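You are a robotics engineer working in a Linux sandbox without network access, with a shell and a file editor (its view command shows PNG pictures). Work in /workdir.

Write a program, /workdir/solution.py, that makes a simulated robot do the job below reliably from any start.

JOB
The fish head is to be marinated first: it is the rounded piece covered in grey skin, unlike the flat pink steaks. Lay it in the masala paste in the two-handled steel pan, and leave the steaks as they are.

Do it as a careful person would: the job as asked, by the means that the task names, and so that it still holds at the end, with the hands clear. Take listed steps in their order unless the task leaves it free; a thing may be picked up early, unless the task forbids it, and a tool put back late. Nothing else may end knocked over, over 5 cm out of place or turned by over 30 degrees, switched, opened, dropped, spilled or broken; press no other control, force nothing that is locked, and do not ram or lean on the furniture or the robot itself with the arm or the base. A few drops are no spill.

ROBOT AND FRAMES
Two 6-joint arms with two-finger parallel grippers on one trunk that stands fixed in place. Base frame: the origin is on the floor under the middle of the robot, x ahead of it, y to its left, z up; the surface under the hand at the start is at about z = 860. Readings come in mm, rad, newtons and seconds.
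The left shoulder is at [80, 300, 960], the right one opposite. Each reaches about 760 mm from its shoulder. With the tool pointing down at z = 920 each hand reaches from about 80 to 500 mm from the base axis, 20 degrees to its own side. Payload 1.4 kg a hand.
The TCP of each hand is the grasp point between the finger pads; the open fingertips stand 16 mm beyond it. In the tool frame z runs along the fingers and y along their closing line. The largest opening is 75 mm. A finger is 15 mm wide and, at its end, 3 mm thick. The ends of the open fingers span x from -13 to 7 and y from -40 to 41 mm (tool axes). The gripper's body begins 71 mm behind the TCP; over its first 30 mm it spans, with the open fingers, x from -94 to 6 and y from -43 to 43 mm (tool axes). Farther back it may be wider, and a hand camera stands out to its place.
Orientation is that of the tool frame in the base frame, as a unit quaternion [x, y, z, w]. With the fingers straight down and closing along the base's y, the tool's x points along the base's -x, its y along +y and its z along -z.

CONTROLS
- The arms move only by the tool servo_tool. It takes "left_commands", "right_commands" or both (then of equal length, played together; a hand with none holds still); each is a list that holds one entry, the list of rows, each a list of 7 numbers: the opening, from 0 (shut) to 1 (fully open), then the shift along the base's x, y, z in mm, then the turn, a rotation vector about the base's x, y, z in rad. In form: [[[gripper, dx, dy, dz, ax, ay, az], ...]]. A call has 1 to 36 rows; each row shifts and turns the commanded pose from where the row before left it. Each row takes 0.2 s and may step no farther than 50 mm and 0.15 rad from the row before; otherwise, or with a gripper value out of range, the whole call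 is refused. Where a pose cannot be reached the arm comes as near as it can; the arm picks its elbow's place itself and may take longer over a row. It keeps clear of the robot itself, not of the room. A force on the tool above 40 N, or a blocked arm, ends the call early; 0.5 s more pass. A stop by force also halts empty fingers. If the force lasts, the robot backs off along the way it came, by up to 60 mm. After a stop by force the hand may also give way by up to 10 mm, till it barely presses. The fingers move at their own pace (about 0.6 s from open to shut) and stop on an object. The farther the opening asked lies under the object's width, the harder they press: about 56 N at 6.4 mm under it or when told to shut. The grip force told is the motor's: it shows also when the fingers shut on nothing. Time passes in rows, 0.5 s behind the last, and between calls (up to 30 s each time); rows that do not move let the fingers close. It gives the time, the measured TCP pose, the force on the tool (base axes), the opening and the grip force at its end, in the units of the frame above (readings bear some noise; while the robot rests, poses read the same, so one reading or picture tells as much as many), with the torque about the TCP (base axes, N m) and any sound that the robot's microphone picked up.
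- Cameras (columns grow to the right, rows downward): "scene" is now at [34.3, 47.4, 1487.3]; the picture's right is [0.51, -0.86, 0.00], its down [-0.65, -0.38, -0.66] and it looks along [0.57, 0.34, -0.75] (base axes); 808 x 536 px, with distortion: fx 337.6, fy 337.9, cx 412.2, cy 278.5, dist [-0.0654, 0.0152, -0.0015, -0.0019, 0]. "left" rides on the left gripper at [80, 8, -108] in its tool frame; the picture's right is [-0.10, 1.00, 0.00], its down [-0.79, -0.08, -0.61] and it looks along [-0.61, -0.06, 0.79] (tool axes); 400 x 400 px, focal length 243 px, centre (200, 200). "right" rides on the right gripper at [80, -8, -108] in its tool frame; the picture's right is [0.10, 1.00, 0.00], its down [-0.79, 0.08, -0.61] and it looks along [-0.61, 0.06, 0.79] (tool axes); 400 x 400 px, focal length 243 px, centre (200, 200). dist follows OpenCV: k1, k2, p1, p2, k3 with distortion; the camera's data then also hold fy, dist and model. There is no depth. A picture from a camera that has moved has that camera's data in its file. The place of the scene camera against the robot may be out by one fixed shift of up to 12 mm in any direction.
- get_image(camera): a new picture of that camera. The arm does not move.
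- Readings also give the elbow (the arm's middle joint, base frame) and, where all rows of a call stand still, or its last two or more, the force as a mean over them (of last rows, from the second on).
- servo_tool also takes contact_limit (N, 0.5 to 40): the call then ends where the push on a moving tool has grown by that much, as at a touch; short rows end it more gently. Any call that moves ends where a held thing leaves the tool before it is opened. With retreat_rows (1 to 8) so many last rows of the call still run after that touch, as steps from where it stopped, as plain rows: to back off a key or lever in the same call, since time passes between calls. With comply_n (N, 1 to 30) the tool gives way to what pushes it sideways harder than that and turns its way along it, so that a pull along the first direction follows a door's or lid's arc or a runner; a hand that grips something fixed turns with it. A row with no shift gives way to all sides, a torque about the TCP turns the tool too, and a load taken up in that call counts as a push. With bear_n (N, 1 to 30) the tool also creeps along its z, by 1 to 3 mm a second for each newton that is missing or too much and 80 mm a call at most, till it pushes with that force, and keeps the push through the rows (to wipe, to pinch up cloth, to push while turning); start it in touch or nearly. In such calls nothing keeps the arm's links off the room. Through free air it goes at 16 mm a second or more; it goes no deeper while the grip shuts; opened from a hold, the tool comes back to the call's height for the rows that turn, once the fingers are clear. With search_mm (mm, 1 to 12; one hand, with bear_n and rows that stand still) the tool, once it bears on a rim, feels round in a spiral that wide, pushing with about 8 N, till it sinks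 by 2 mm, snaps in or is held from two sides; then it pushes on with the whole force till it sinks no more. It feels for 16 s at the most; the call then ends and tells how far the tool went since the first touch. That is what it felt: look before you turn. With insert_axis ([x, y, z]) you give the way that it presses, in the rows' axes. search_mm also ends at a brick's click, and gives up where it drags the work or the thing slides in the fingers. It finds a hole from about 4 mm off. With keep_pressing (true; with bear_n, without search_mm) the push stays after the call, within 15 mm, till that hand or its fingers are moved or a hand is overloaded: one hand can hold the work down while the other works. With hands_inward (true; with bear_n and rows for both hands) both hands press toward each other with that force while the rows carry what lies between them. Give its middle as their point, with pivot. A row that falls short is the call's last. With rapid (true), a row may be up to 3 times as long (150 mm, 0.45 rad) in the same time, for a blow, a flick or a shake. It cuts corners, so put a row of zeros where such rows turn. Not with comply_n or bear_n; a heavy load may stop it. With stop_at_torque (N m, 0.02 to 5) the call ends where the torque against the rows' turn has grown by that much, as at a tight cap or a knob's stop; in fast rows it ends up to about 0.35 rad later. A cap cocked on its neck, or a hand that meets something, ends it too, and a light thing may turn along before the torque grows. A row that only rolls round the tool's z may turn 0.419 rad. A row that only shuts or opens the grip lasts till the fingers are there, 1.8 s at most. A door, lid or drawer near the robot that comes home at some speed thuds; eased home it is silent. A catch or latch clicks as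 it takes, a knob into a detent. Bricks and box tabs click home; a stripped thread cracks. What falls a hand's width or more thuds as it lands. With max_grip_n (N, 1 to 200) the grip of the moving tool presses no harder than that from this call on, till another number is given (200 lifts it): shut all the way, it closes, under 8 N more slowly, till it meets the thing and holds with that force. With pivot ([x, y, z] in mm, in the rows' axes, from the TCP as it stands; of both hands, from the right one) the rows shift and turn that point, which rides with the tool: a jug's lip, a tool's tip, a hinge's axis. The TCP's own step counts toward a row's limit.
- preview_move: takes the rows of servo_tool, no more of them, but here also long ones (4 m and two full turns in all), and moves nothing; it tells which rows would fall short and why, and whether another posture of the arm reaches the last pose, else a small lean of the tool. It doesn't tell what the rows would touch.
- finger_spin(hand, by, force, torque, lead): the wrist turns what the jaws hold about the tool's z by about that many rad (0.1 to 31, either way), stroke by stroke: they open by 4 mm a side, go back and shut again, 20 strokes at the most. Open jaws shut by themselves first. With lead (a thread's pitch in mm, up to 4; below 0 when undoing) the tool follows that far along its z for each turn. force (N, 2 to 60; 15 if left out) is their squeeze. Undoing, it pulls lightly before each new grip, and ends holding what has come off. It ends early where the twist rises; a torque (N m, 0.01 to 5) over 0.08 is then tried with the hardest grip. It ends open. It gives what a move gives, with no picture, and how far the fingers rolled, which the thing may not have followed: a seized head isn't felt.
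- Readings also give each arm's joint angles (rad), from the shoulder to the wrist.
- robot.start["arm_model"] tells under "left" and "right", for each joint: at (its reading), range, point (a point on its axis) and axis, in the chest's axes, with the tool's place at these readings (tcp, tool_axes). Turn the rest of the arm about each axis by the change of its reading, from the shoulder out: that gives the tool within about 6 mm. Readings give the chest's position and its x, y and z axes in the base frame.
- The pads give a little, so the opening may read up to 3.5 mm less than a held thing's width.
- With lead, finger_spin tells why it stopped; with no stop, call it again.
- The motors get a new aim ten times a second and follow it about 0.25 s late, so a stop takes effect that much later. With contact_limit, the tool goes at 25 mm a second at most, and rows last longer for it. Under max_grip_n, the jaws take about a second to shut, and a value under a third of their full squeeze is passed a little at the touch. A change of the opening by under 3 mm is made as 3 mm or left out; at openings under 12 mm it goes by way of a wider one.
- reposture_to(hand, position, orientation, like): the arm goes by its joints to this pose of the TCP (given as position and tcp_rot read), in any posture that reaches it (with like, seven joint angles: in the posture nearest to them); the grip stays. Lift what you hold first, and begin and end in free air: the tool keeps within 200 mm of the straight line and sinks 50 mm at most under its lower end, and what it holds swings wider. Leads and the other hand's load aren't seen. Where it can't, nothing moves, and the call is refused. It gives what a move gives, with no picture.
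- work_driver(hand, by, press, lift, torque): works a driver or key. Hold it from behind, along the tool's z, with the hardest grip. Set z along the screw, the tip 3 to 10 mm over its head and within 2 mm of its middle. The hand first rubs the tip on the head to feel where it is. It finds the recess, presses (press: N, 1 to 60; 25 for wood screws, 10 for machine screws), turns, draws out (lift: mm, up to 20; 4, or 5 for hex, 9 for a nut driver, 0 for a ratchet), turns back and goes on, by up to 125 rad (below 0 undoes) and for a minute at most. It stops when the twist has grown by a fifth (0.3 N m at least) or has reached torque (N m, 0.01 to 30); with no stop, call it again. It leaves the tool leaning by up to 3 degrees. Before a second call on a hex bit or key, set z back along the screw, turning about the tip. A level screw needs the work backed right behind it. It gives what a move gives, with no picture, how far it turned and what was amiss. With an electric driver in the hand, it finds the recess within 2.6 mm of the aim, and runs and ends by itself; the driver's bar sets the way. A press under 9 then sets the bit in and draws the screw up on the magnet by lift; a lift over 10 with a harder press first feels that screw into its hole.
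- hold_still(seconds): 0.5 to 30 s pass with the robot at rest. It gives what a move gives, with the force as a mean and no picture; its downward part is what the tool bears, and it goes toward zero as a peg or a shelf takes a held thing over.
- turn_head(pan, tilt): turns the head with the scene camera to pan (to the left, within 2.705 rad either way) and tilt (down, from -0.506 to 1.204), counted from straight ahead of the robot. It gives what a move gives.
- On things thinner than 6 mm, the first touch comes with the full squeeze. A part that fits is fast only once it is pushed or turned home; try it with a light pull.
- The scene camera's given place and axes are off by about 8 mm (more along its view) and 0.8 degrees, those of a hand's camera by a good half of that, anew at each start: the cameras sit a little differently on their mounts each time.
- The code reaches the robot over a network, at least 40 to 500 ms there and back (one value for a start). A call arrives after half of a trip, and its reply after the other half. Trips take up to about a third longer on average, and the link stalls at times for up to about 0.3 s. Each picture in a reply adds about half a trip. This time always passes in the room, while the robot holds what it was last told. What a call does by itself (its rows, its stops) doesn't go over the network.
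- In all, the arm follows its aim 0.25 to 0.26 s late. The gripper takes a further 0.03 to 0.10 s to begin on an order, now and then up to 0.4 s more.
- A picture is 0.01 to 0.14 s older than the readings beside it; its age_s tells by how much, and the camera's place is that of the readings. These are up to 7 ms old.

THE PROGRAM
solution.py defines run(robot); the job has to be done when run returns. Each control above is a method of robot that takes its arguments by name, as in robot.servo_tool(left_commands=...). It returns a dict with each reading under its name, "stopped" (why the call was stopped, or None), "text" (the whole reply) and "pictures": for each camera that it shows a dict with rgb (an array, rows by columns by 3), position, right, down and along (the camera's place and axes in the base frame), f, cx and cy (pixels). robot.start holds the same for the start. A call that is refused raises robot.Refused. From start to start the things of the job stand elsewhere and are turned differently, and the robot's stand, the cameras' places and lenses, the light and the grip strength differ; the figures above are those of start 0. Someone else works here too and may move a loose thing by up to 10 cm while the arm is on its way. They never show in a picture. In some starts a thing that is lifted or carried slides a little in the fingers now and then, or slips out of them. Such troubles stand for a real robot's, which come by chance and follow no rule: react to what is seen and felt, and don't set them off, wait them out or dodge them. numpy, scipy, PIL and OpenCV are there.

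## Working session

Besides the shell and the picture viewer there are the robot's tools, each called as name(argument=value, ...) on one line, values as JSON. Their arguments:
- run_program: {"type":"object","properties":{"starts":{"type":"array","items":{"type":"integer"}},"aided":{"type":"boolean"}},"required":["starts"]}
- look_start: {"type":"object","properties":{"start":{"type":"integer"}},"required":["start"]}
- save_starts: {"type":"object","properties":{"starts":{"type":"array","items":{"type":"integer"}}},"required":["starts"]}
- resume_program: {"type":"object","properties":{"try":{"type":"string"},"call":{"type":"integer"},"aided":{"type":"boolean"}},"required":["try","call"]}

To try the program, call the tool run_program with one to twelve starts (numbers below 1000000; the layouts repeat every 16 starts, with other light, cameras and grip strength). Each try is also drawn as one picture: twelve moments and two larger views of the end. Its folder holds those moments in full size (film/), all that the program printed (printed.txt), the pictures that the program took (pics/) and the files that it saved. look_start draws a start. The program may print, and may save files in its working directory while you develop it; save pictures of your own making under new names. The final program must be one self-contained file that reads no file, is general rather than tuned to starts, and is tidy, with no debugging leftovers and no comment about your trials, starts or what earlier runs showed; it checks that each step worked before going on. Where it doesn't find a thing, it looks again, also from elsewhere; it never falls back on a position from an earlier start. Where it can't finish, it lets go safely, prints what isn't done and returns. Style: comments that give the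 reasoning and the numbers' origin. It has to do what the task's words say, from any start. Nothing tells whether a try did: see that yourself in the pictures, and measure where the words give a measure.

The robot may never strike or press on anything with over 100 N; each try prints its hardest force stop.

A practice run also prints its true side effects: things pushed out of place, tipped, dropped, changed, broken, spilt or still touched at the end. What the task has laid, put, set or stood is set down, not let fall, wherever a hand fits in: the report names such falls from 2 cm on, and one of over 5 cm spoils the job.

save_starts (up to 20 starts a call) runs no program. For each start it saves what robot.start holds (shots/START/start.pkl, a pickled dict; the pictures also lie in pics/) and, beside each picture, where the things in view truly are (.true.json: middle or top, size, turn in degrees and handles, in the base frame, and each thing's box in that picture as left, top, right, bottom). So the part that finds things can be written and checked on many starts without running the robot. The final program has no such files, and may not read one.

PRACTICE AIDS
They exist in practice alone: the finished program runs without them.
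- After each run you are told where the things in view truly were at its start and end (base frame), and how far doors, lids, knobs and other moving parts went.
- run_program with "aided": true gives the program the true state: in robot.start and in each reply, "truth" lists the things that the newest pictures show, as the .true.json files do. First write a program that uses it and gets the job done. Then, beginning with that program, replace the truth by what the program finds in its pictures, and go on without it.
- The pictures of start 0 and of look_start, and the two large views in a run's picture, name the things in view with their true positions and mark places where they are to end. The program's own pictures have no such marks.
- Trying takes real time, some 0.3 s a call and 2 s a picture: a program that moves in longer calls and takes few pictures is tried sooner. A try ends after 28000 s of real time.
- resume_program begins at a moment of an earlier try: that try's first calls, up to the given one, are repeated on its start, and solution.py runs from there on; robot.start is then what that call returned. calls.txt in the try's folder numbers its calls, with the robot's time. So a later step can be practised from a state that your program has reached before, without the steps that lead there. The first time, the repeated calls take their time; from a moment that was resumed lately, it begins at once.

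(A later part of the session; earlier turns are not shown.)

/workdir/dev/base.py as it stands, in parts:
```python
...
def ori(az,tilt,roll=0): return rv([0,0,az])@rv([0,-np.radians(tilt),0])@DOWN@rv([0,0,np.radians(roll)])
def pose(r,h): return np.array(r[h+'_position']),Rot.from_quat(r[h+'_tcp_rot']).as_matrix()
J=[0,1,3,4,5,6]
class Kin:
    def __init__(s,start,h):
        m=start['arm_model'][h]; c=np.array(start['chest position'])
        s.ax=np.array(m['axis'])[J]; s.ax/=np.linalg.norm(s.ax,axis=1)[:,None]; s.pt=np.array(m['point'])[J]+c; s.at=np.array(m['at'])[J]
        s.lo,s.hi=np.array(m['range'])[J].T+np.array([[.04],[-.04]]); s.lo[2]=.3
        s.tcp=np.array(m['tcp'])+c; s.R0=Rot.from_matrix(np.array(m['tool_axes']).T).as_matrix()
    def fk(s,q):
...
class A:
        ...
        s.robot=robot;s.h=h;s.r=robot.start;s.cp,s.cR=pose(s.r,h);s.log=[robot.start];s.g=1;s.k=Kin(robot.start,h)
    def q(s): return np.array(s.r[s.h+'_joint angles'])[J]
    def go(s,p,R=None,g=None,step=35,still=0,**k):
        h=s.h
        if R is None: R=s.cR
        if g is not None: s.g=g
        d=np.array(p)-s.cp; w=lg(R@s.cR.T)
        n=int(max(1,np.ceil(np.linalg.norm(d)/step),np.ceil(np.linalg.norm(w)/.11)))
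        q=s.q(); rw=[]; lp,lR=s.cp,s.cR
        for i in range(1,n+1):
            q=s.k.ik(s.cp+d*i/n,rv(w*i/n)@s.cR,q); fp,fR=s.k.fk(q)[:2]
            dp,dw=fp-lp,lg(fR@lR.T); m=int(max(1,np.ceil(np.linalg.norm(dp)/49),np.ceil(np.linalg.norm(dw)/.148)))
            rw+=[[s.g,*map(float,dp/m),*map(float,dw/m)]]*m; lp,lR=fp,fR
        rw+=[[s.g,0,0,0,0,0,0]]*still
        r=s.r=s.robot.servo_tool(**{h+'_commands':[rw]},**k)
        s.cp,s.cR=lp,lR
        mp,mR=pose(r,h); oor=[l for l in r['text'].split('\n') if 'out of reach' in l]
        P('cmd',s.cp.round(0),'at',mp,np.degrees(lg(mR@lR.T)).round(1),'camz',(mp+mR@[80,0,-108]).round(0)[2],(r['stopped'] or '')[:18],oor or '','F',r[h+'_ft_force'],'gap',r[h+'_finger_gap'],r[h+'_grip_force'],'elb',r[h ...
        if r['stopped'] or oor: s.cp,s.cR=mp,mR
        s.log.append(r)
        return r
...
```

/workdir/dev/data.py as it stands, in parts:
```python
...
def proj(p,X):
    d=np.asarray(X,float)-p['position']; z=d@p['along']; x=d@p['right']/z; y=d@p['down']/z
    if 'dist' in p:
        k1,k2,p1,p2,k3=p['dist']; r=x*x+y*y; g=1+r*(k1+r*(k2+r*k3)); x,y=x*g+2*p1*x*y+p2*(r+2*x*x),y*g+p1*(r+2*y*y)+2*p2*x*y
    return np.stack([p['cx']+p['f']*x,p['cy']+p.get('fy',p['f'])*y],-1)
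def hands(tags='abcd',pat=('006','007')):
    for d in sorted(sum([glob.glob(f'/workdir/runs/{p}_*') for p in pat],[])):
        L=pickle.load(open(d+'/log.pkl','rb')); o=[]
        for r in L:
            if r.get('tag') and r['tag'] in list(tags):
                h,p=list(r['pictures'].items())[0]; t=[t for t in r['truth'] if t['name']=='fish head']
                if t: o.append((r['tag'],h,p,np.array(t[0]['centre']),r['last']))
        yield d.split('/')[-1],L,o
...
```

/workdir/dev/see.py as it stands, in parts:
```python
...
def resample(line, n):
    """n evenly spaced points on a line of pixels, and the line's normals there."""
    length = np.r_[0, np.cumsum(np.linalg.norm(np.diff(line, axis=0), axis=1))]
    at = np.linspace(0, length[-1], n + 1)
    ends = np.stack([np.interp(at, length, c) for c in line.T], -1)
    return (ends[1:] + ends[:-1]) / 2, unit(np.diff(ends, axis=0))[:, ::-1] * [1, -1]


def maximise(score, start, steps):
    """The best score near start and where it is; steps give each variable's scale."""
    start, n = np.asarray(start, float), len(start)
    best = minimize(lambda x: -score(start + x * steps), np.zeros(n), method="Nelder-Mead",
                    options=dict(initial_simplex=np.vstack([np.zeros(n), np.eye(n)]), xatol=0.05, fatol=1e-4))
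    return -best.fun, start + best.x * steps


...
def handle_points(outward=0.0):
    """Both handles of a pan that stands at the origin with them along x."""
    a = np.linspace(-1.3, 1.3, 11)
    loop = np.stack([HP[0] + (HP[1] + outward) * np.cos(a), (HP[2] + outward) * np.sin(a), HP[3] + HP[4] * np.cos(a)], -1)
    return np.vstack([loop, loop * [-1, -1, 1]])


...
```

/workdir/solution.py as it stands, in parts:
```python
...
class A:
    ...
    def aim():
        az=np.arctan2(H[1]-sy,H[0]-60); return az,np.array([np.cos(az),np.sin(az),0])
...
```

```bash
cd /workdir/dev; cat > src.py <<'E'
"""Lay the fish head in the masala paste in the two-handled pan."""
from collections import namedtuple
from itertools import product

import cv2
import numpy as np
from scipy.optimize import minimize
from scipy.spatial import ConvexHull, cKDTree
from scipy.spatial.transform import Rotation
from dbg import D  #DBG

UP = np.array([0.0, 0.0, 1.0])
COUNTER_Z = 860.0
HEAD_Z = COUNTER_Z + 17
HEAD_SECTIONS = np.array([[-22, 0.5, 0, 18.5, 17, 0.0], [-1, 2, 1, 26, 17.5, 0.3],
                          [14, 3.5, 1, 17.5, 13.5, 0.3], [34, 7.5, -4, 2, 2, 0.0]])
HEAD_BELLY = 14.0
RIM_RADIUS, RIM_HEIGHT = 103.5, 72.0
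PASTE_RADIUS, PASTE_HEIGHT = 50.0, 4.0
FULL_GAP = 75.0
CAMERA = np.array([80.0, 0.0, -108.0])
FINGER_OUTLINE = np.array([[-43, 0, -30], [-12, 0, 16], [7, 0, 16], [3, 6, -10], [-2, 24, -40.0]])
GRIP_N = 6
CARRY_Z = COUNTER_Z + 160
HEAD_SURE, HEAD_LIKELY, HEAD_NEAR, PAN_SEEN = 0.7, 0.58, 0.5, 0.6

Pose = namedtuple("Pose", "position rotation")
Head = namedtuple("Head", "score centre heading")
Pan = namedtuple("Pan", "foot heading")


class Again(Exception):
    """A step has not worked, so the job goes on from a fresh look."""


# ---------------------------------------------------------------- geometry

def turn(rotvec):
    return Rotation.from_rotvec(rotvec).as_matrix()


def rotvec(matrix):
    return Rotation.from_matrix(matrix).as_rotvec()


def unit(v):
    return v / np.linalg.norm(v, axis=-1, keepdims=True)


def level(azimuth):
    return np.stack([np.cos(azimuth), np.sin(azimuth), np.zeros_like(azimuth)], -1)


def ramp(x, zero, one):
    return np.clip((x - zero) / (one - zero), 0, 1)


def circle(radius, height, n):
    return radius * level(np.linspace(0, 2 * np.pi, n, endpoint=False)) + height * UP


def grid(half, step):
    """Level offsets that fill a square."""
    g = np.arange(-int(half / step), int(half / step) + 1) * float(step)
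    return np.stack(np.meshgrid(g, g, 0.0), -1).reshape(-1, 3)


def attitude(azimuth, tilt, roll=0.0):
    """The tool's rotation with the fingers tilted from straight down toward an azimuth."""
    angles = np.stack(np.broadcast_arrays(azimuth, np.pi - np.radians(tilt), np.radians(roll)), -1)
    return Rotation.from_euler("ZYZ", angles).as_matrix()


def between(a, b, n):
    """n poses evenly spaced from a to b, without a itself."""
    part = np.arange(1, n + 1)[:, None] / n
    return Pose(a.position + part * (b.position - a.position), turn(part * rotvec(b.rotation @ a.rotation.T)) @ a.rotation)


def placed(pose, points):
    """Points of the tool frame in the base frame, for one pose or many."""
    return pose.position[..., None, :] + points @ np.swapaxes(pose.rotation, -1, -2)


def resample(line, n):
    """n evenly spaced points on a line of pixels, and the line's normals there."""
    length = np.r_[0, np.cumsum(np.linalg.norm(np.diff(line, axis=0), axis=1))]
    at = np.linspace(0, length[-1], n + 1)
    ends = np.stack([np.interp(at, length, c) for c in line.T], -1)
    return (ends[1:] + ends[:-1]) / 2, unit(np.diff(ends, axis=0) + 1e-9)[:, ::-1] * [1, -1]


def maximise(score, start, steps):
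    """The best score near start and where it is; steps give each variable's scale."""
    n = len(start)
    best = minimize(lambda x: -score(start + x * steps), np.zeros(n), method="Nelder-Mead",
                    options=dict(initial_simplex=np.vstack([np.zeros(n), np.eye(n)]), xatol=0.05, fatol=1e-4))
    return -best.fun, start + best.x * steps


# ---------------------------------------------------------------- seeing

class View:
    """One picture with its camera, and maps of the colours that matter."""

    def __init__(self, picture, white=None):
        self.position = np.array(picture["position"], float)
        self.axes = np.array([picture["right"], picture["down"], picture["along"]], float)
        self.focal = np.array([picture["f"], picture.get("fy", picture["f"])])
        self.middle = np.array([picture["cx"], picture["cy"]])
        self.dist = np.array(picture.get("dist", np.zeros(5)), float)
        rgb = picture["rgb"].astype(np.float32)
        self.size = np.array(rgb.shape[1::-1])
        if white is None:
            usable = rgb[rgb.max(2) < 250]
            white = usable[usable.mean(1) >= np.percentile(usable.mean(1), 85)].mean(0)
        self.white = white
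        image = cv2.GaussianBlur(rgb / white, (0, 0), 0.8)
        log = np.log(image + 0.02)
        red, blue, light = log[..., 0] - log[..., 1], log[..., 2] - log[..., 1], image.mean(2)
        self.light = light
        self.flesh = ramp(red, 0.08, 0.2) * ramp(blue, -0.25, -0.1) * ramp(light, 0.15, 0.3)
        self.skin = ramp(red, 0.12, 0.03) * ramp(red, -0.3, -0.2) * ramp(blue, -0.05, 0.03) * ramp(light, 0.25, 0.5)
        self.paste = ramp(red, 0.35, 0.55) * ramp(blue, -0.15, -0.35)
        self.green = ramp(red, -0.1, -0.2) * ramp(blue, -0.1, -0.25)
        layers = np.dstack([light, 1.5 * (image[..., 0] - image[..., 1]), 1.5 * (image[..., 2] - image[..., 1])])
        gy, gx = np.gradient(layers, axis=(0, 1)) / (cv2.GaussianBlur(light, (0, 0), 8) + 0.06)[..., None]
        self.slope = gx[..., 0].copy(), gy[..., 0].copy()
        self.tensor = (gx * gx).sum(2), (gx * gy).sum(2), (gy * gy).sum(2)

    def project(self, points):
        local = (points - self.position) @ self.axes.T
        x, y = np.moveaxis(np.clip(local[..., :2] / np.maximum(local[..., 2:], 1), -3, 3), -1, 0)
        k1, k2, p1, p2, k3 = self.dist
        r = x * x + y * y
        g = 1 + r * (k1 + r * (k2 + r * k3))
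        bent = [x * g + 2 * p1 * x * y + p2 * (r + 2 * x * x), y * g + p1 * (r + 2 * y * y) + 2 * p2 * x * y]
        return np.stack(bent, -1) * self.focal + self.middle

    def sight(self, pixel):
        xy = cv2.undistortPoints(((pixel - self.middle) / self.focal).reshape(1, 1, 2), np.eye(3), self.dist)
        return unit(xy.ravel() @ self.axes[:2] + self.axes[2])

    def at_height(self, point, z):
        """Where the line of sight through a point has that height."""
        return self.position + (point - self.position) * (z - self.position[2]) / (point[2] - self.position[2])

    def shows(self, points):
        pixels = self.project(points)
        return np.all((pixels >= 0) & (pixels < self.size), -1)

    @staticmethod
    def sample(layer, pixels):
        rows = pixels.astype(np.float32).reshape(-1, *pixels.shape[-2:])
        return cv2.remap(layer, rows, None, cv2.INTER_LINEAR).reshape(pixels.shape[:-1])

    def edge(self, pixels, normals):
        """How well each pixel lies on an edge with that normal: near 1 if sharp, 0 if flat or mottled."""
        xx, xy, yy = (self.sample(layer, pixels) for layer in self.tensor)
        nx, ny = normals[..., 0], normals[..., 1]
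        across = np.maximum(xx * nx * nx + 2 * xy * nx * ny + yy * ny * ny, 0)
        along = np.maximum(xx + yy - across, 0)
        return (np.sqrt(across) - np.sqrt(along)) / (np.sqrt(xx + yy) + 0.08)

    def brightening(self, pixels, normals):
        """Like edge, but only where it gets brighter along the normal."""
        gx, gy = (self.sample(layer, pixels) for layer in self.slope)
        return np.maximum(gx * normals[..., 0] + gy * normals[..., 1], 0) / (np.hypot(gx, gy) + 0.1)


def head_shape():
    """The head's sections as rings of points, and its skin as points with their areas along the normal."""
    x, y, z, width, height, skew = HEAD_SECTIONS.T[..., None]
    c, s = circle(1, 0, 16).T[:2]
    rings = np.stack([x - skew * width * c, y + width * c, np.maximum(z + height * s, -HEAD_BELLY)], -1)
    hull = ConvexHull(rings.reshape(-1, 3))
    corners, normals = hull.points[hull.simplices], hull.equations[:, :3]
    areas = np.linalg.norm(np.cross(corners[:, 1] - corners[:, 0], corners[:, 2] - corners[:, 0]), axis=1) / 2
    skin = normals[:, 0] > -0.99
    return rings, corners.mean(1)[skin], (normals * areas[:, None])[skin]


HEAD_RINGS, SKIN_POINTS, SKIN_AREAS = head_shape()
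CUT_POINTS = np.vstack([HEAD_RINGS[0, ::2] * [1, 0.35, 0.35], HEAD_RINGS[0, 1::2] * [1, 0.7, 0.7]])
CUT_AREA = np.pi * HEAD_SECTIONS[0, 3] * HEAD_SECTIONS[0, 4]
ALL_HEADINGS = np.radians(np.arange(0, 360, 30))


def head_outline(view, centre, heading):
    pixels = view.project(centre + HEAD_RINGS.reshape(-1, 3) @ turn(UP * heading).T)
    return cv2.convexHull(pixels.astype(np.float32))[:, 0]


def head_score(view, centre, heading, shifts=np.zeros((1, 2))):
    spin = turn(UP * heading)
    toward = unit(view.position - centre) @ spin
    middle, ring, skin, cut = (view.project(centre + p @ spin.T)
                               for p in (np.zeros(3), HEAD_RINGS[0], SKIN_POINTS, CUT_POINTS))
    shifts = shifts[:, None]
    hull = head_outline(view, centre, heading)
    outline, normals = resample(np.vstack([hull, hull[:1]]), 48)
    cut_rim, cut_normals = resample(np.vstack([ring, ring[:1]]), 24)
    share = 0.35 * ramp(-toward[0], 0.1, 0.5)
    edges = ((1 - share) * view.edge(outline + shifts, normals).mean(1)
             + share * view.edge(cut_rim + shifts, cut_normals).mean(1))
    areas = SKIN_AREAS @ toward
    skin, areas = skin[areas > 0] + shifts, areas[areas > 0]
    grey = (view.sample(view.skin, skin) - view.sample(view.flesh, skin)) @ areas
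    grey -= view.sample(view.skin, middle + 1.2 * (outline - middle) + shifts).mean(1) * areas.sum()
    cut_area = max(-toward[0], 0) * CUT_AREA
    pink = view.sample(view.flesh, cut + shifts).mean(1) * cut_area
    return edges + 0.5 * (grey + pink) / (areas.sum() + cut_area)


def fit_head(view, places, headings):
    """The best fit of the head within about 20 mm of any of the places."""
    rough = []
    for place in places[view.shows(places)]:
        shifts = grid(21, 3.5)[:, :2] * view.focal / ((place - view.position) @ view.axes[2])
        scores = np.array([head_score(view, place, heading, shifts) for heading in headings])
        i, j = np.unravel_index(scores.argmax(), scores.shape)
        centre = view.position + np.linalg.norm(place - view.position) * view.sight(view.project(place) + shifts[j])
        rough.append(Head(scores[i, j], centre, headings[i]))
    fits = [Head(0.0, places[0], 0.0)]
    for _, centre, heading in sorted(rough, key=lambda head: -head.score)[:4]:
        sight = unit(centre - view.position)
        side = unit(np.cross(sight, UP))
        axes = np.array([side, np.cross(sight, side), sight])
        score, x = maximise(lambda x: head_score(view, centre + x[:3] @ axes, heading + x[3])[0] - 0.01 * (x[2] / 15) ** 2,
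                            np.zeros(4), [1.5, 1.5, 6, 0.15])
        fits.append(Head(score, centre + x[:3] @ axes, heading + x[3]))
    return max(fits, key=lambda head: head.score)


def search_head(view, places):
    """The best fit of the head, however it is turned, at the greyest spots among the places."""
    inside, around = (view.sample(view.skin, view.project(places[:, None] + points)).mean(1)
                      for points in (grid(24, 6), circle(65, 0, 24)))
    return fit_head(view, places[np.argsort(0.7 * around - inside)[:40]], ALL_HEADINGS)


def neighbours(view, head):
    """Where steaks and the platter lie around the head, as offsets from its centre."""
    outline = head_outline(view, head.centre, head.heading)
    found = [[500.0, 0.0]]
    for layer, height in ((view.flesh * ramp(view.light, 0.3, 0.45), 4), (view.green, 10)):
        offsets = grid(90, 3)
        pixels = view.project(head.centre + offsets + height * UP)
        coloured = view.sample(cv2.medianBlur(layer, 5), pixels) > 0.6
        found += [offset[:2] for offset, pixel in zip(offsets[coloured], pixels[coloured])
                  if cv2.pointPolygonTest(outline, tuple(pixel), True) < -3]
    return np.array(found)


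def handle_points(outward=0.0):
    """Both handles of a pan that stands at the origin with them along x."""
    a = np.linspace(-1.3, 1.3, 11)
    loop = np.stack([108 + (30 + outward) * np.cos(a), (29 + outward) * np.sin(a), RIM_HEIGHT + 3 + 15 * np.cos(a)], -1)
    return np.vstack([loop, loop * [-1, -1, 1]])


RIM_POINTS = circle(RIM_RADIUS, RIM_HEIGHT, 90)
PASTE_POINTS = np.vstack([circle(r * PASTE_RADIUS, PASTE_HEIGHT, 12) for r in (0.3, 0.6, 0.9)])


def pan_score(view, feet):
    feet = np.reshape(feet, (-1, 1, 3))
    rim = view.project(feet + RIM_POINTS)
    inward = unit(np.roll(rim, -1, 1) - np.roll(rim, 1, 1) + 1e-9)[..., ::-1] * [1, -1]
    paste = view.sample(view.paste, view.project(feet + PASTE_POINTS))
    return view.brightening(rim, inward).mean(1) + 0.3 * paste.mean(1)


def fit_pan(view, around, reach):
    """The score and the foot of the best fit of the pan within reach of a place."""
    feet = around + grid(reach, 8)
    feet = feet[view.sample(view.paste, view.project(feet[:, None] + PASTE_POINTS)).mean(1) > 0.5]
    if not len(feet):
        return 0.0, around
    sights = unit(feet - view.position)
    feet = np.vstack([feet[:2000] + d * sights[:2000] for d in range(-32, 33, 8)])
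    best = feet[np.argsort(-pan_score(view, feet))[:6]]
    return max((maximise(lambda x: pan_score(view, x)[0], foot, [2, 2, 4]) for foot in best), key=lambda fit: fit[0])


def handle_heading(view, foot):
    """How the pan is turned: the handles are thin loops, brighter than what lies beside them."""
    headings = np.radians(np.arange(0, 180, 3))
    poses = Pose(foot, turn(UP * headings[:, None]))
    inner, on, outer = (view.sample(view.light, view.project(placed(poses, handle_points(d)))) for d in (-9, 0, 9))
    return headings[np.clip(on - np.maximum(inner, outer), 0, 0.3).mean(1).argmax()]


def camera_error(view, pose, gap):
    """By how much the hand camera must be shifted, in the tool frame, to see the fingers where they are."""
    def score(shift):
        total = 0
        for side in (1, -1):
            outline = (FINGER_OUTLINE + [0, gap / 2, 0]) * [1, side, 1] - shift
            pixels, normals = resample(view.project(placed(pose, outline)), 60)
            total += view.brightening(pixels, side * normals).mean() / 2
        return total

    steps = np.array(list(product(range(-10, 11, 2), range(-10, 11, 2), range(-18, 19, 6))))
    best, shift = maximise(score, max(steps @ view.axes @ pose.rotation, key=score), np.ones(3))
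    D.p('calib', best, shift)  #DBG
    return shift if best > 0.35 else None


# ---------------------------------------------------------------- moving

class Arm:
    """One arm: its kinematics, its readings and what it was last told."""

    JOINTS = [0, 1, 3, 4, 5, 6]

    def __init__(self, robot, side):
        self.robot, self.side = robot, side
        model, chest = robot.start["arm_model"][side], np.array(robot.start["chest position"])
        self.axes = unit(np.array(model["axis"])[self.JOINTS])
        self.points = np.array(model["point"])[self.JOINTS] + chest
        self.zero = np.array(model["at"])[self.JOINTS]
        self.low, self.high = np.array(model["range"])[self.JOINTS].T + [[0.04], [-0.04]]
        self.low[2] = 0.3
        self.tool = Pose(model["tcp"] + chest, turn(rotvec(np.transpose(model["tool_axes"]))))
        self.home = Pose(self.points[0] * [1, 1.1, 0] + [240, 0, CARRY_Z], attitude(0.0, 15))
        self.read(robot.start)
        self.aim, self.opening = self.pose, 1.0
        self.way_out = []
        self.camera_shift = self.white = None

    def read(self, reply):
        self.pose = Pose(np.array(reply[self.side + "_position"]), Rotation.from_quat(reply[self.side + "_tcp_rot"]).as_matrix())
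        self.angles = np.array(reply[self.side + "_joint angles"])[self.JOINTS]
        self.gap = reply[self.side + "_finger_gap"]

    def azimuth(self, point):
        return np.arctan2(point[1] - self.points[0, 1], point[0] - self.points[0, 0])

    def forward(self, angles):
        """The tool's poses for rows of joint angles, with each joint's point and axis."""
        spin, shift = np.tile(np.eye(3), (len(angles), 1, 1)), np.zeros((len(angles), 3))
        points, axes = [], []
        for axis, point, angle in zip(self.axes, self.points, (angles - self.zero).T):
            points.append(spin @ point + shift)
            axes.append(spin @ axis)
            spin = spin @ turn(angle[:, None] * axis)
            shift = points[-1] - spin @ point
        return Pose(spin @ self.tool.position + shift, spin @ self.tool.rotation), np.stack(points, 1), np.stack(axes, 1)

    def nearest(self, poses):
        """The reachable poses nearest to these, by damped least squares within the joints' ranges."""
        lever = 60.0
        angles = np.tile(np.clip(self.angles, self.low, self.high), (len(poses.position), 1))
        for _ in range(30):
            now, points, axes = self.forward(angles)
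            error = np.hstack([poses.position - now.position, lever * rotvec(poses.rotation @ now.rotation.swapaxes(1, 2))])
            effect = np.dstack([np.cross(axes, now.position[:, None] - points), lever * axes])
            for _ in range(3):
                step = np.linalg.solve(effect @ effect.swapaxes(1, 2) + 25 * np.eye(6), effect @ error[..., None])[..., 0]
                effect[((angles <= self.low) & (step < 0)) | ((angles >= self.high) & (step > 0))] = 0
            angles = np.clip(angles + step / np.maximum(np.abs(step).max(1, keepdims=True) / 0.3, 1), self.low, self.high)
        return self.forward(angles)[0]

    def reaches(self, poses):
        got = self.nearest(poses)
        return ((np.linalg.norm(got.position - poses.position, axis=1) < 0.5)
                & (np.linalg.norm(rotvec(got.rotation @ poses.rotation.swapaxes(1, 2)), axis=1) < 0.005))

    def least_tilted(self, position, azimuth, tilt, roll=0.0):
        """The pose at a position with this tilt, or with as little more as the arm's length needs."""
        tilts = np.arange(tilt, 85, 2.0)
        poses = Pose(np.tile(position, (len(tilts), 1)), attitude(azimuth, tilts, roll))
        return Pose(position, poses.rotation[self.reaches(poses).argmax()])

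    def send(self, rows, **options):
        reply = self.robot.servo_tool(**{self.side + "_commands": [rows]}, **options)
        self.read(reply)
        D.move(self, reply)  #DBG
        if reply["stopped"] or "out of reach" in reply["text"]:
            self.aim = self.pose
        if reply["stopped"]:
            raise Again(f"the {self.side} arm was {reply['stopped']}")

    def move(self, goal, step=35.0):
        """Go straight to a pose by at most step mm a row."""
        n = max(np.linalg.norm(goal.position - self.aim.position) / step,
                np.linalg.norm(rotvec(goal.rotation @ self.aim.rotation.T)) / 0.1)
        rows = []
        for pose in map(Pose, *self.nearest(between(self.aim, goal, int(n) + 1))):
            shift, spin = pose.position - self.aim.position, rotvec(pose.rotation @ self.aim.rotation.T)
            parts = int(max(np.linalg.norm(shift) / 49, np.linalg.norm(spin) / 0.148)) + 1
            rows += [[self.opening, *(np.r_[shift, spin] / parts).tolist()]] * parts
            self.aim = pose
        for first in range(0, len(rows), 36):
            self.send(rows[first:first + 36])

    def enter(self, goal, step=35.0):
        """Move, and remember the way so that it can be gone back."""
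        self.way_out.append(self.aim)
        self.move(goal, step)

    def settle(self, goal, step):
        """Close the gap that the joints' friction leaves; return what is left of it."""
        for _ in range(4):
            miss = goal.position - self.pose.position
            if np.linalg.norm(miss) < 2:
                break
            lead = self.aim.position + 0.8 * miss - goal.position
            lead *= min(1, 18 / np.linalg.norm(lead))
            self.move(Pose(goal.position + lead, turn(0.5 * rotvec(goal.rotation @ self.pose.rotation.T)) @ self.aim.rotation), step)
        return goal.position - self.pose.position

    def set_gap(self, gap):
        """Work the fingers gently, with the arm at rest."""
        self.opening = gap / FULL_GAP
        if gap == 0:
            self.send([[0] * 7] * 6, max_grip_n=GRIP_N)
        else:
            self.send([[opening] + [0] * 6 for opening in np.linspace(self.gap / FULL_GAP, self.opening, 6)[1:].clip(0, 1).tolist()])

    def holds(self):
        return self.opening == 0 and self.gap > 12

    def look(self):
        view = View(D.pic(self.robot.get_image(camera=self.side), self)["pictures"][self.side], self.white)  #DBG
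        #REL view = View(self.robot.get_image(camera=self.side)["pictures"][self.side], self.white)
        self.white = view.white
        if self.camera_shift is None and not self.holds():
            self.camera_shift = camera_error(view, self.pose, self.gap)
        if self.camera_shift is not None:
            view.position += self.pose.rotation @ self.camera_shift
        return view

    def withdraw(self):
        """Go back the way the hand came, then home."""
        while self.way_out:
            self.move(self.way_out.pop(), 20)
        self.move(self.home)


# ---------------------------------------------------------------- planning

def hand_spheres(gap):
    """The hand as spheres in the tool frame: x, y, z and radius."""
    finger = np.array([[-3, 1, 8, 10], [-12, 4, -12, 13], [-10, 12, -38, 14], [-35, 8, -38, 14],
                       [-10, 14, -60, 14], [-50, 10, -60, 16]]) + [0, gap / 2, 0, 0]
    body = [[x, y, -86, 21] for x in (-10, -44, -78) for y in (-28, 0, 28)] + [[-44, 0, z, 36] for z in (-120, -160)]
    stalk = [[30, 0, -128, 14], [55, 0, -118, 14], [*CAMERA, 22]]
    return np.vstack([finger, finger * [1, -1, 1, 1], body, stalk])


def pan_clearance(pan, poses, gap):
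    """How far the hand stays from the pan's wall, rim and handles at each pose."""
    wall = [circle(PASTE_RADIUS + (RIM_RADIUS - PASTE_RADIUS) * f ** 0.7, RIM_HEIGHT * f, 72) for f in (0.4, 0.55, 0.7, 0.85, 1)]
    points = pan.foot + np.vstack(wall + [handle_points(3) @ turn(UP * pan.heading).T])
    spheres = hand_spheres(gap)
    return (cKDTree(points).query(placed(poses, spheres[:, :3]))[0] - spheres[:, 3]).min(-1)


Grasp = namedtuple("Grasp", "cost azimuth tilt offset gap")


def plan_grasp(arm, head, pan, around):
    yaw, tilt, short = np.array(list(product(np.radians(np.arange(-45, 46, 5)), np.arange(14, 63, 2.0), (4, 8, 11, 14, 17, 20)))).T
    azimuth = arm.azimuth(head.centre) + yaw
    ahead, aside, rotation = level(azimuth), level(azimuth + np.pi / 2), attitude(azimuth, tilt)
    height = np.maximum(8, -3 - (rotation @ CAMERA)[:, 2])
    across = HEAD_RINGS.reshape(-1, 3) @ turn(UP * head.heading).T @ aside.T
    gap = np.minimum(np.ptp(across, axis=0) + 14, FULL_GAP)
    offset = aside * (across.max(0) + across.min(0))[:, None] / 2 - ahead * short[:, None] + UP * height[:, None]
    tips = np.stack([offset + ahead * along + side * aside * (gap[:, None] / 2 + 2)
                     for along in (-15, 0, 17) for side in (1, -1)], 1)
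    room = cKDTree(around).query(tips[..., :2])[0].min(1)
    poses = Pose(head.centre + offset, rotation)
    clear = np.min([pan_clearance(pan, Pose(poses.position + rise * (UP - 0.4 * ahead), rotation), FULL_GAP)
                    for rise in (0, 25, 50, 75, 100)], 0)
    askew = np.degrees(np.arcsin(np.abs(np.sin(azimuth - head.heading))))
    cost = ((short / 10) ** 2 + ((height - 8) / 4) ** 2 + (askew / 25) ** 2 + (yaw / 0.7) ** 2 + tilt / 40
            + (np.maximum(14 - room, 0) / 5) ** 2 + (np.maximum(30 - clear, 0) / 10) ** 2)
    cost[(clear < 3) | ~arm.reaches(Pose(poses.position + 3 * ahead, rotation))] = np.inf
    i = cost.argmin()
    D.p('grasp', arm.side, cost[i], 'yaw', np.degrees(yaw[i]), 'tilt', tilt[i], 'short', short[i], 'h', height[i], 'gap', gap[i], 'room', room[i], 'clear', clear[i])  #DBG
    return Grasp(cost[i], azimuth[i], tilt[i], offset[i], gap[i])


Laying = namedtuple("Laying", "cost azimuth tilt roll offset")


def plan_laying(arm, pan, in_hand, gap):
    yaw, tilt, roll, short = np.array(list(product(np.radians([-30, -15, 0, 15, 30]), np.arange(0, 50, 3.0),
                                                   np.arange(-90, 91, 15.0), (0, 10, 20)))).T
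    azimuth = arm.azimuth(pan.foot) + yaw
    rotation = attitude(azimuth, tilt, roll)
    upright = (rotation @ in_hand.rotation)[:, 2]
    lowest = -(upright @ HEAD_RINGS.reshape(-1, 3).T).min(1)
    height = PASTE_HEIGHT + (lowest + HEAD_BELLY) / 2
    offset = UP * height[:, None] - level(azimuth) * short[:, None] - rotation @ in_hand.position
    poses = Pose(pan.foot + offset, rotation)
    clear = pan_clearance(pan, poses, gap)
    cost = ((np.arccos(upright[:, 2].clip(-1, 1)) / 0.5) ** 2 + (short / 12) ** 2 + (yaw / 0.6) ** 2 + (roll / 90) ** 2
            + (np.maximum(24 - clear, 0) / 6) ** 2)
    cost[(clear < 3) | ~arm.reaches(Pose(poses.position + 8 * level(azimuth), rotation))] = np.inf
    i = cost.argmin()
    D.p('laying', arm.side, cost[i], 'yaw', np.degrees(yaw[i]), 'tilt', tilt[i], 'roll', roll[i], 'short', short[i], 'h', height[i], 'clear', clear[i], 'lean', np.degrees(np.arccos(upright[i, 2])))  #DBG
    return Laying(cost[i], azimuth[i], tilt[i], roll[i], offset[i])


# ---------------------------------------------------------------- the job

class Job:
    def __init__(self, robot):
        self.robot = robot
        self.arms = [Arm(robot, "left"), Arm(robot, "right")]
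        self.scene_error = np.zeros(3)

    def scene(self):
        return View(D.pic(self.robot.get_image(camera="scene"))["pictures"]["scene"])  #DBG
        #REL return View(self.robot.get_image(camera="scene")["pictures"]["scene"])

    def find_pan(self, view):
        score, foot = fit_pan(view, np.array([550, 0, COUNTER_Z]), 600)
        D.p('scene pan', score, foot)  #DBG
        if score < PAN_SEEN:
            return None
        return Pan(view.at_height(foot, COUNTER_Z) - self.scene_error, handle_heading(view, foot))

    def survey(self):
        """Find the head and the pan with the scene camera, turning it until both are clear."""
        self.scene_error = np.zeros(3)
        places = np.array([550, 0, HEAD_Z]) + grid(600, 40)
        places = places[(places[:, 0] > 250) & (places[:, 0] < 900)]
        head, pan = Head(0.0, None, 0.0), None
        for to_left, down in ((0.0, 0.85), (0.45, 0.8), (-0.45, 0.8)):
            self.robot.turn_head(pan=to_left, tilt=down)
            view = self.scene()
            pan = pan or self.find_pan(view)
            seen = search_head(view, places)
            D.p('scene head', *seen)  #DBG
            if seen.score > head.score:
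                head = seen._replace(centre=view.at_height(seen.centre, HEAD_Z))
            if pan and head.score > HEAD_SURE:
                break
        if not pan or head.score < HEAD_LIKELY:
            raise Again("the fish head is not to be seen" if pan else "the pan is not to be seen")
        return head, pan

    def choose_arm(self, head, pan):
        costs = []
        for arm in self.arms:
            costs.append(np.linalg.norm((head.centre - arm.points[0])[:2]))
        return self.arms[int(np.argmin(costs))]

    def pick(self, arm, head, pan):
        azimuth = arm.azimuth(head.centre)
        arm.set_gap(FULL_GAP)
        arm.move(arm.least_tilted(head.centre - 170 * level(azimuth) + 160 * UP, azimuth, 40))
        view = arm.look()
        seen = search_head(view, head.centre + grid(120, 40))
        D.p('far', *seen)  #DBG
        if seen.score < HEAD_LIKELY or np.linalg.norm(seen.centre - head.centre) > 70:
            raise Again("the hand camera does not show the fish head where it lay")
        self.scene_error = (head.centre - seen.centre) * [1, 1, 0]
        head, around = seen, neighbours(view, seen)
        D.keep('around', around)  #DBG
        pan = self.find_pan(self.scene()) or pan
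        doubt = np.eye(3) * 10 ** 2
        for back, rise in ((75, 115), (30, 65), (0, 0)):
            grasp = plan_grasp(arm, head, pan, around)
            if grasp.cost == np.inf:
                raise Again(f"the {arm.side} hand cannot get at the fish head")
            spot = head.centre + grasp.offset
            if not rise:
                break
            start = view.position
            arm.enter(arm.least_tilted(spot - back * level(grasp.azimuth) + rise * UP, grasp.azimuth, grasp.tilt - rise / 10), 25)
            view = arm.look()
            seen = fit_head(view, head.centre[None], [head.heading])
            D.p('near', *seen)  #DBG
            if seen.score < HEAD_NEAR or np.linalg.norm(seen.centre - head.centre) > 30:
                raise Again("the fish head is no longer where it lay")
            doubt = doubt + np.eye(3) * (0.04 * np.linalg.norm(view.position - start)) ** 2
            sight = seen.centre - view.position
            gain = doubt @ np.linalg.inv(doubt + np.eye(3) * 1.5 ** 2 + np.outer(sight, sight) * 0.025 ** 2)
            head = Head(seen.score, head.centre + gain @ (seen.centre - head.centre), (head.heading + seen.heading) / 2)
            doubt = doubt - gain @ doubt
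        D.p('head', *head)  #DBG
        goal = Pose(spot, attitude(grasp.azimuth, grasp.tilt))
        arm.set_gap(grasp.gap)
        arm.enter(Pose(spot + 25 * UP - 15 * level(grasp.azimuth), goal.rotation), 12)
        arm.move(goal, 6)
        miss = arm.settle(goal, 4)
        D.p('miss', miss); arm.look()  #DBG
        if np.linalg.norm(miss) > 8:
            raise Again("the fingers do not get down around the fish head")
        arm.set_gap(0)
        arm.look()  #DBG
        if not arm.holds():
            raise Again("the fingers shut on nothing")
        in_hand = Pose((head.centre - arm.pose.position) @ arm.pose.rotation, arm.pose.rotation.T @ turn(UP * head.heading))
        while arm.way_out:
            arm.move(arm.way_out.pop(), 15)
            arm.look()  #DBG
            if not arm.holds():
                raise Again("the fish head has slipped out of the fingers")
        return in_hand, pan

    def lay(self, arm, in_hand, pan):
        pan = self.find_pan(self.scene()) or pan
        gap = 62
        for back in (60, 0, None):
            laying = plan_laying(arm, pan, in_hand, gap)
            if laying.cost == np.inf:
                raise Again(f"the {arm.side} hand cannot get into the pan")
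            spot = pan.foot + laying.offset
            if back is None:
                break
            above = spot * [1, 1, 0] - back * level(laying.azimuth) + CARRY_Z * UP
            arm.move(arm.least_tilted(above, laying.azimuth, laying.tilt, laying.roll), 25)
            if not arm.holds():
                raise Again("the fish head has slipped out of the fingers")
            score, foot = fit_pan(arm.look(), pan.foot, 140)
            D.p('hand pan', score, foot)  #DBG
            if score > PAN_SEEN:
                pan = pan._replace(foot=foot)
        goal = Pose(spot, attitude(laying.azimuth, laying.tilt, laying.roll))
        arm.enter(arm.least_tilted(spot + 40 * UP, laying.azimuth, laying.tilt, laying.roll), 15)
        arm.look()  #DBG
        arm.move(goal, 6)
        miss = arm.settle(goal, 4)
        D.p('miss', miss); arm.look(); self.scene()  #DBG
        arm.set_gap(gap)
        arm.look()  #DBG
        arm.move(arm.least_tilted(spot + 50 * UP, laying.azimuth, laying.tilt, laying.roll), 12)

    def run(self):
        for arm in self.arms:
            arm.move(Pose(arm.aim.position * [1, 1, 0] + (CARRY_Z - 20) * UP, arm.aim.rotation))
            arm.move(arm.home)
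        for _ in range(3):
            try:
                head, pan = self.survey()
                if np.linalg.norm((head.centre - pan.foot)[:2]) < 40:
                    print("Done: the fish head lies in the paste.")
                    return
                arm = self.choose_arm(head, pan)
                try:
                    self.lay(arm, *self.pick(arm, head, pan))
                finally:
                    arm.withdraw()
            except Again as trouble:
                print(f"Looking again: {trouble}.")
        print("Not done.")


def run(robot):
    try: Job(robot).run()  #DBG
    finally: D.save()  #DBG
    #REL Job(robot).run()
E
cat > dbg.py <<'E'
import numpy as _np, pickle as _pk
from scipy.spatial.transform import Rotation as _R
class _D:
    def __init__(s): s.f=None; s.log=[]; s.on=False
    def p(s,*a):
        if not s.on: return
        if s.f is None: s.f=open('log.txt','w')
        o=[]
        for x in a:
            if isinstance(x,str): o.append(x)
            elif x is None: o.append('None')
            elif _np.ndim(x)==0: o.append('%.2f'%x if abs(x)<10 else '%.0f'%x)
            else: o.append('['+' '.join('%.1f'%v if abs(v)<30 else '%.0f'%v for v in _np.ravel(x))+']')
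        print(*o,file=s.f,flush=True)
    def move(s,a,r):
        h=a.side; s.log.append(dict(kind='move',side=h,aim=tuple(a.aim),pose=tuple(a.pose),r={k:v for k,v in r.items() if k!='pictures'}))
        s.p(' mv',h[0],r['t'],a.aim.position,'err',a.pose.position-a.aim.position,'gap',a.gap,'F',r[h+'_ft_force'],(r['stopped'] or '')[:120],'OOR' if 'out of reach' in r['text'] else '',*[l for l in r['text'].split('\n') if 'sound' in l or 'heard' in l])
    def pic(s,r,a=None):
        n=sum(e['kind']=='pic' for e in s.log)
        s.log.append(dict(kind='pic',r=r,side=a.side if a else 'scene',pose=tuple(a.pose) if a else None,gap=a.gap if a else None))
        s.p(' pic',str(n),a.side if a else 'scene',*[t.get('centre') for t in r.get('truth',[]) if t['name'] in('fish head','kadai pan')])
        return r
    def keep(s,k,v): s.log.append(dict(kind=k,v=v))
    def save(s): _pk.dump(s.log,open('log.pkl','wb'))
D=_D()
E
cat > build.py <<'E'
import sys,re
s=open('/workdir/dev/src.py').read()
if len(sys.argv)>1 and sys.argv[1]=='rel':
    s=''.join(l.replace('#REL ','') for l in s.splitlines(True) if not l.rstrip().endswith('#DBG'))
else:
    s=s.replace('from dbg import D  #DBG',open('/workdir/dev/dbg.py').read()+'D.on=True')
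    if len(sys.argv)>1: s+='\n'+open(sys.argv[1]).read()
open('/workdir/solution.py','w').write(s)
E
cat > t4.py <<'E'
from data import *
from src import *
import dbg,time,sys,types
dbg.D.on=True; dbg.D.f=sys.stdout
from base import ori
print(np.abs(ori(.3,40,25)-attitude(.3,40,25)).max())
for d,L,o in hands('a',('007',)):
    t,h,p,H,last=o[0]; v=View(p); print(d); t0=time.time()
    P=Pose(np.array(last[h+'_position']),Rotation.from_quat(last[h+'_tcp_rot']).as_matrix())
    v.position+=P.rotation@camera_error(v,P,75)
    hd=search_head(v,H+[9,-8,0]+grid(120,40)); D.p(hd.score,hd.centre-H,hd.heading,time.time()-t0)
    ar=neighbours(v,hd); arm=Arm(types.SimpleNamespace(start=L[0]),h)
    sv=View(L[1]['pictures']['scene']); sc,f=fit_pan(sv,np.array([550,0,860.]),600); pan=Pan(sv.at_height(f,860),handle_heading(sv,f)); D.p(sc,*pan,time.time()-t0)
    g=plan_grasp(arm,hd,pan,ar); R=attitude(g.azimuth,g.tilt); D.p(time.time()-t0)
    plan_laying(arm,pan,Pose(-g.offset@R,R.T),62); D.p(time.time()-t0)
E
python t4.py; rm -f log.txt
```

```text
4.440892098500626e-16
007_start17
calib 0.51 [-12.3 2.3 6.6]
0.95 [-4.4 2.7 17.3] 0.07 4.15
1.15 [392 -184 860] 1.62 5.99
grasp right 6.80 yaw -35 tilt 54 short 8.00 h 8.00 gap 63 room 5.28 clear 64
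7.87
laying right 1.51 yaw 0.00 tilt 42 roll 0.00 short 10 h 18 clear 19 lean 12
9.67
007_start18
calib 0.69 [-0.8 1.2 -6.5]
0.83 [-0.4 5.7 -7.4] -0.02 4.06
1.13 [425 -166 860] 2.93 6.44
grasp left 5.74 yaw -15 tilt 52 short 14 h 8.00 gap 68 room 11 clear 181
8.36
laying left 1.01 yaw 0.00 tilt 36 roll 0.00 short 10 h 19 clear 24 lean 16
10
007_start20
calib 0.64 [-11.4 1.0 0.7]
0.87 [-0.2 2.6 -2.5] -0.07 4.50
1.14 [466 -12.4 860] 0.00 6.28
grasp left 5.90 yaw -5.00 tilt 58 short 17 h 8.00 gap 62 room 8.73 clear 91
8.09
laying left 1.15 yaw 0.00 tilt 45 roll 0.00 short 0.00 h 18 clear 18 lean 13
10
007_start29
calib 0.66 [-10.3 0.6 -0.8]
0.84 [-13.8 0.1 1.5] -0.15 4.28
1.13 [451 55 860] 1.99 5.82
grasp left 4.46 yaw -15 tilt 58 short 11 h 8.00 gap 62 room 9.36 clear 75
7.56
laying left 1.39 yaw 0.00 tilt 39 roll 0.00 short 10 h 19 clear 21 lean 19
9.51
007_start33
calib 0.55 [-2.5 -0.9 -1.0]
0.91 [-2.7 3.3 15.3] 0.05 4.69
1.14 [389 -192 860] 1.62 6.26
grasp right 6.54 yaw -35 tilt 54 short 8.00 h 8.00 gap 62 room 5.52 clear 72
8.19
laying right 1.49 yaw 0.00 tilt 42 roll 0.00 short 10 h 18 clear 19 lean 12
10
007_start39
calib 0.67 [-5.8 -2.4 3.2]
0.84 [-0.2 -6.9 18.1] -0.05 3.79
1.14 [404 -108 860] 0.00 5.16
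grasp left 4.37 yaw -10 tilt 54 short 11 h 8.00 gap 65 room 11 clear 139
6.63
laying left 1.21 yaw 0.00 tilt 39 roll 0.00 short 10 h 19 clear 21 lean 15
8.54
```

```bash
cd /workdir/dev; cat > x_side.py <<'E'
def run(robot):
    j=Job(robot)
    for arm in j.arms:
        arm.move(Pose(arm.aim.position * [1, 1, 0] + (CARRY_Z - 20) * UP, arm.aim.rotation)); arm.move(arm.home)
    robot.turn_head(pan=0.,tilt=0.85); j.scene()
    for arm,s in zip(j.arms,(1,-1)):
        arm.move(Pose(np.array([480,s*150,1150.]),attitude(-s*.4,70,0)))
        arm.move(Pose(np.array([430,-s*30,1200.]),attitude(-s*1.1,88,-s*55)))
        j.scene(); D.keep('pose',tuple(arm.pose))
        arm.move(Pose(np.array([430,-s*30,1200.]),attitude(-s*1.1,88,s*45)))
        j.scene(); D.keep('pose',tuple(arm.pose))
        arm.move(Pose(np.array([480,s*150,1150.]),attitude(-s*.4,70,0)))
        arm.move(arm.home)
    D.save()
E
python build.py x_side.py
cat > t5.py <<'E'
from data import *
from src import *
ims=[]
for d,L,o in hands('a',('007',)):
    t,h,p,H,last=o[0]; v=View(p)
    P=Pose(np.array(last[h+'_position']),Rotation.from_quat(last[h+'_tcp_rot']).as_matrix())
    v.position+=P.rotation@camera_error(v,P,75)
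    hd=fit_head(v,np.array([H,H+[0,0,10]]),[0]); ar=neighbours(v,hd)
    im=np.zeros((300,300,3),np.uint8); px=lambda q:(int(150-q[1]*2),int(150-q[0]*2))
    for q in ar: cv2.circle(im,px(q),2,(200,200,255),-1)
    for q in HEAD_RINGS.reshape(-1,3): cv2.circle(im,px(q),1,(0,255,0),-1)
    for q in [(9,-35),(6,-43),(-3,-66),(49,7),(23,37)]: cv2.circle(im,px(q),3,(255,100,0),-1)
    g=np.arange(75,-75,-.5); uv=v.project(hd.centre+np.stack([*np.meshgrid(g,g,indexing='ij'),np.full((300,300),4)],-1)).astype(np.float32)
    ims.append(np.vstack([im,cv2.remap(p['rgb'][...,::-1].copy(),uv,None,cv2.INTER_CUBIC)]))
cv2.imwrite('../view/m.png',np.hstack(ims))
E
python t5.py
```

```text
(no output)
```

View /workdir/view/m.png

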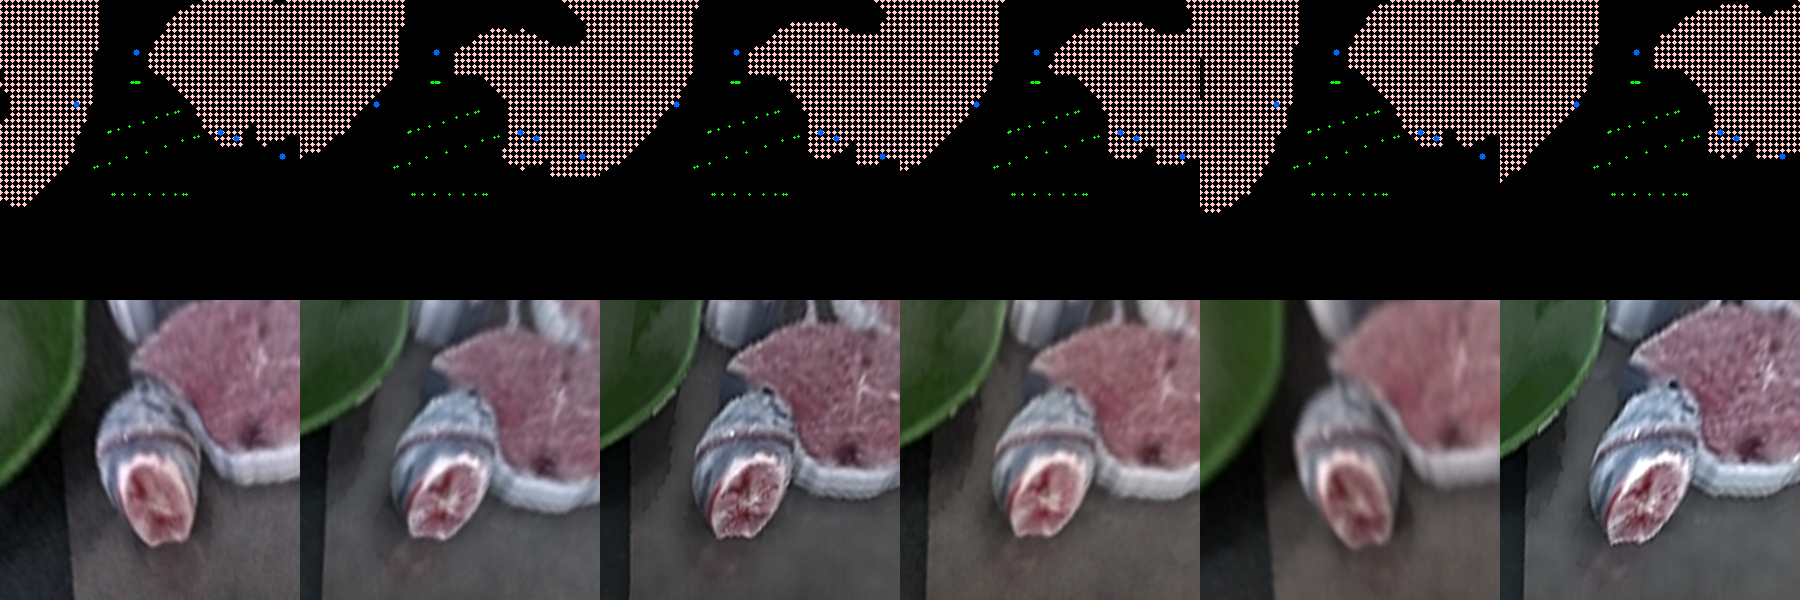

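run_program(starts=[2], aided=true)

```text
start 2: the program ran to its end; ended at 44 s after 20 calls; force stops 0; side effects: none; picture: runs/010_start2/film.png
truly, at the start (base frame, mm): fish head middle [707.0, 55.0, 877.0]; kadai top [406.0, -161.0, 864.0], turned 75.0 degrees; cumin cup middle [613.0, -399.0, 885.0], turned -90.0 degrees; kadai pan middle [406.0, -161.0, 907.0], turned 75.0 degrees; chilli cup middle [674.0, -409.0, 885.0], turned -90.0 degrees; round spice box middle [674.0, -409.0, 890.0], turned -90.0 degrees; coriander cup middle [713.0, -361.0, 885.0], turned -90.0 degrees; black pepper cup middle [696.0, -467.0, 884.0], turned -90.0 degrees; spice spoon middle [737.0, -431.0, 907.0], turned -110.0 degrees; blue work mat middle [784.0, -133.0, 861.0], turned -90.0 degrees; top counter unit drawer middle [521.0, 585.0, 736.0], slid to 0.0 (shut 0.0, open 475.0); semolina plate middle [715.0, 480.0, 873.0], turned -90.0 degrees; large fish steak middle [789.0, -75.0, 872.0]; spice box lid middle [626.0, -651.0, 874.0], turned -90.0 degrees; bag of flour middle [511.0, 134.0, 568.0], turned -90.0 degrees; large fish steak middle [748.0, -3.0, 871.0]
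truly, at the end (base frame, mm): fish head middle [707.0, 55.0, 877.0]; kadai top [406.0, -161.0, 864.0], turned 75.0 degrees; kadai pan middle [406.0, -161.0, 907.0], turned 75.0 degrees; cumin cup middle [613.0, -399.0, 885.0], turned -90.0 degrees; mustard cup middle [652.0, -351.0, 885.0], turned -90.0 degrees; garam masala cup middle [635.0, -458.0, 885.0], turned -90.0 degrees; chilli cup middle [674.0, -409.0, 885.0], turned -90.0 degrees; round spice box middle [674.0, -409.0, 890.0], turned -90.0 degrees; coriander cup middle [713.0, -361.0, 885.0], turned -90.0 degrees; black pepper cup middle [696.0, -467.0, 884.0], turned -90.0 degrees; top counter unit drawer middle [521.0, 585.0, 736.0], slid to 0.0 (shut 0.0, open 475.0)
truly, parts that move: top counter unit drawer slides from 0 (shut) to 475 (open) mm: 0 at the start, 0 to 0 on the way, 0 at the end
```

```bash
cd /workdir/dev; cat > t6.py <<'E'
import pickle
from src import *
L=pickle.load(open('../runs/010_start2/log.pkl','rb')); ims=[]
for a,b in zip(L,L[1:]):
    if b['kind']=='pose':
        p=a['r']['pictures']['scene']; v=View(p); P=Pose(*b['v'])
        x,z=np.meshgrid(np.arange(-130,130,.55),np.arange(-230,40,.55))
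        uv=v.project(placed(P,np.stack([x,0*x,z],-1).reshape(-1,3))).reshape(*x.shape,2).astype(np.float32)
        im=cv2.remap((255*(p['rgb'][...,::-1]/255.)**.6).astype(np.uint8),uv,None,cv2.INTER_CUBIC); raw=im.copy()
        for s in hand_spheres(75): cv2.circle(im,(int((s[0]+130)/.55),int((s[2]+230)/.55)),int(s[3]/.55),(0,255,0),1)
        ims.append(np.vstack([raw,im])); print(P.rotation.T@unit(v.position-P.position))
cv2.imwrite('../view/m.png',np.hstack(ims))
E
python t6.py
```

```text
[ 0.22116483 -0.8716371  -0.43741844]
[-0.8909054  -0.07798671 -0.44744345]
[ 0.2199382   0.86919812 -0.44285642]
[-0.89082718  0.08046453 -0.44716036]
```

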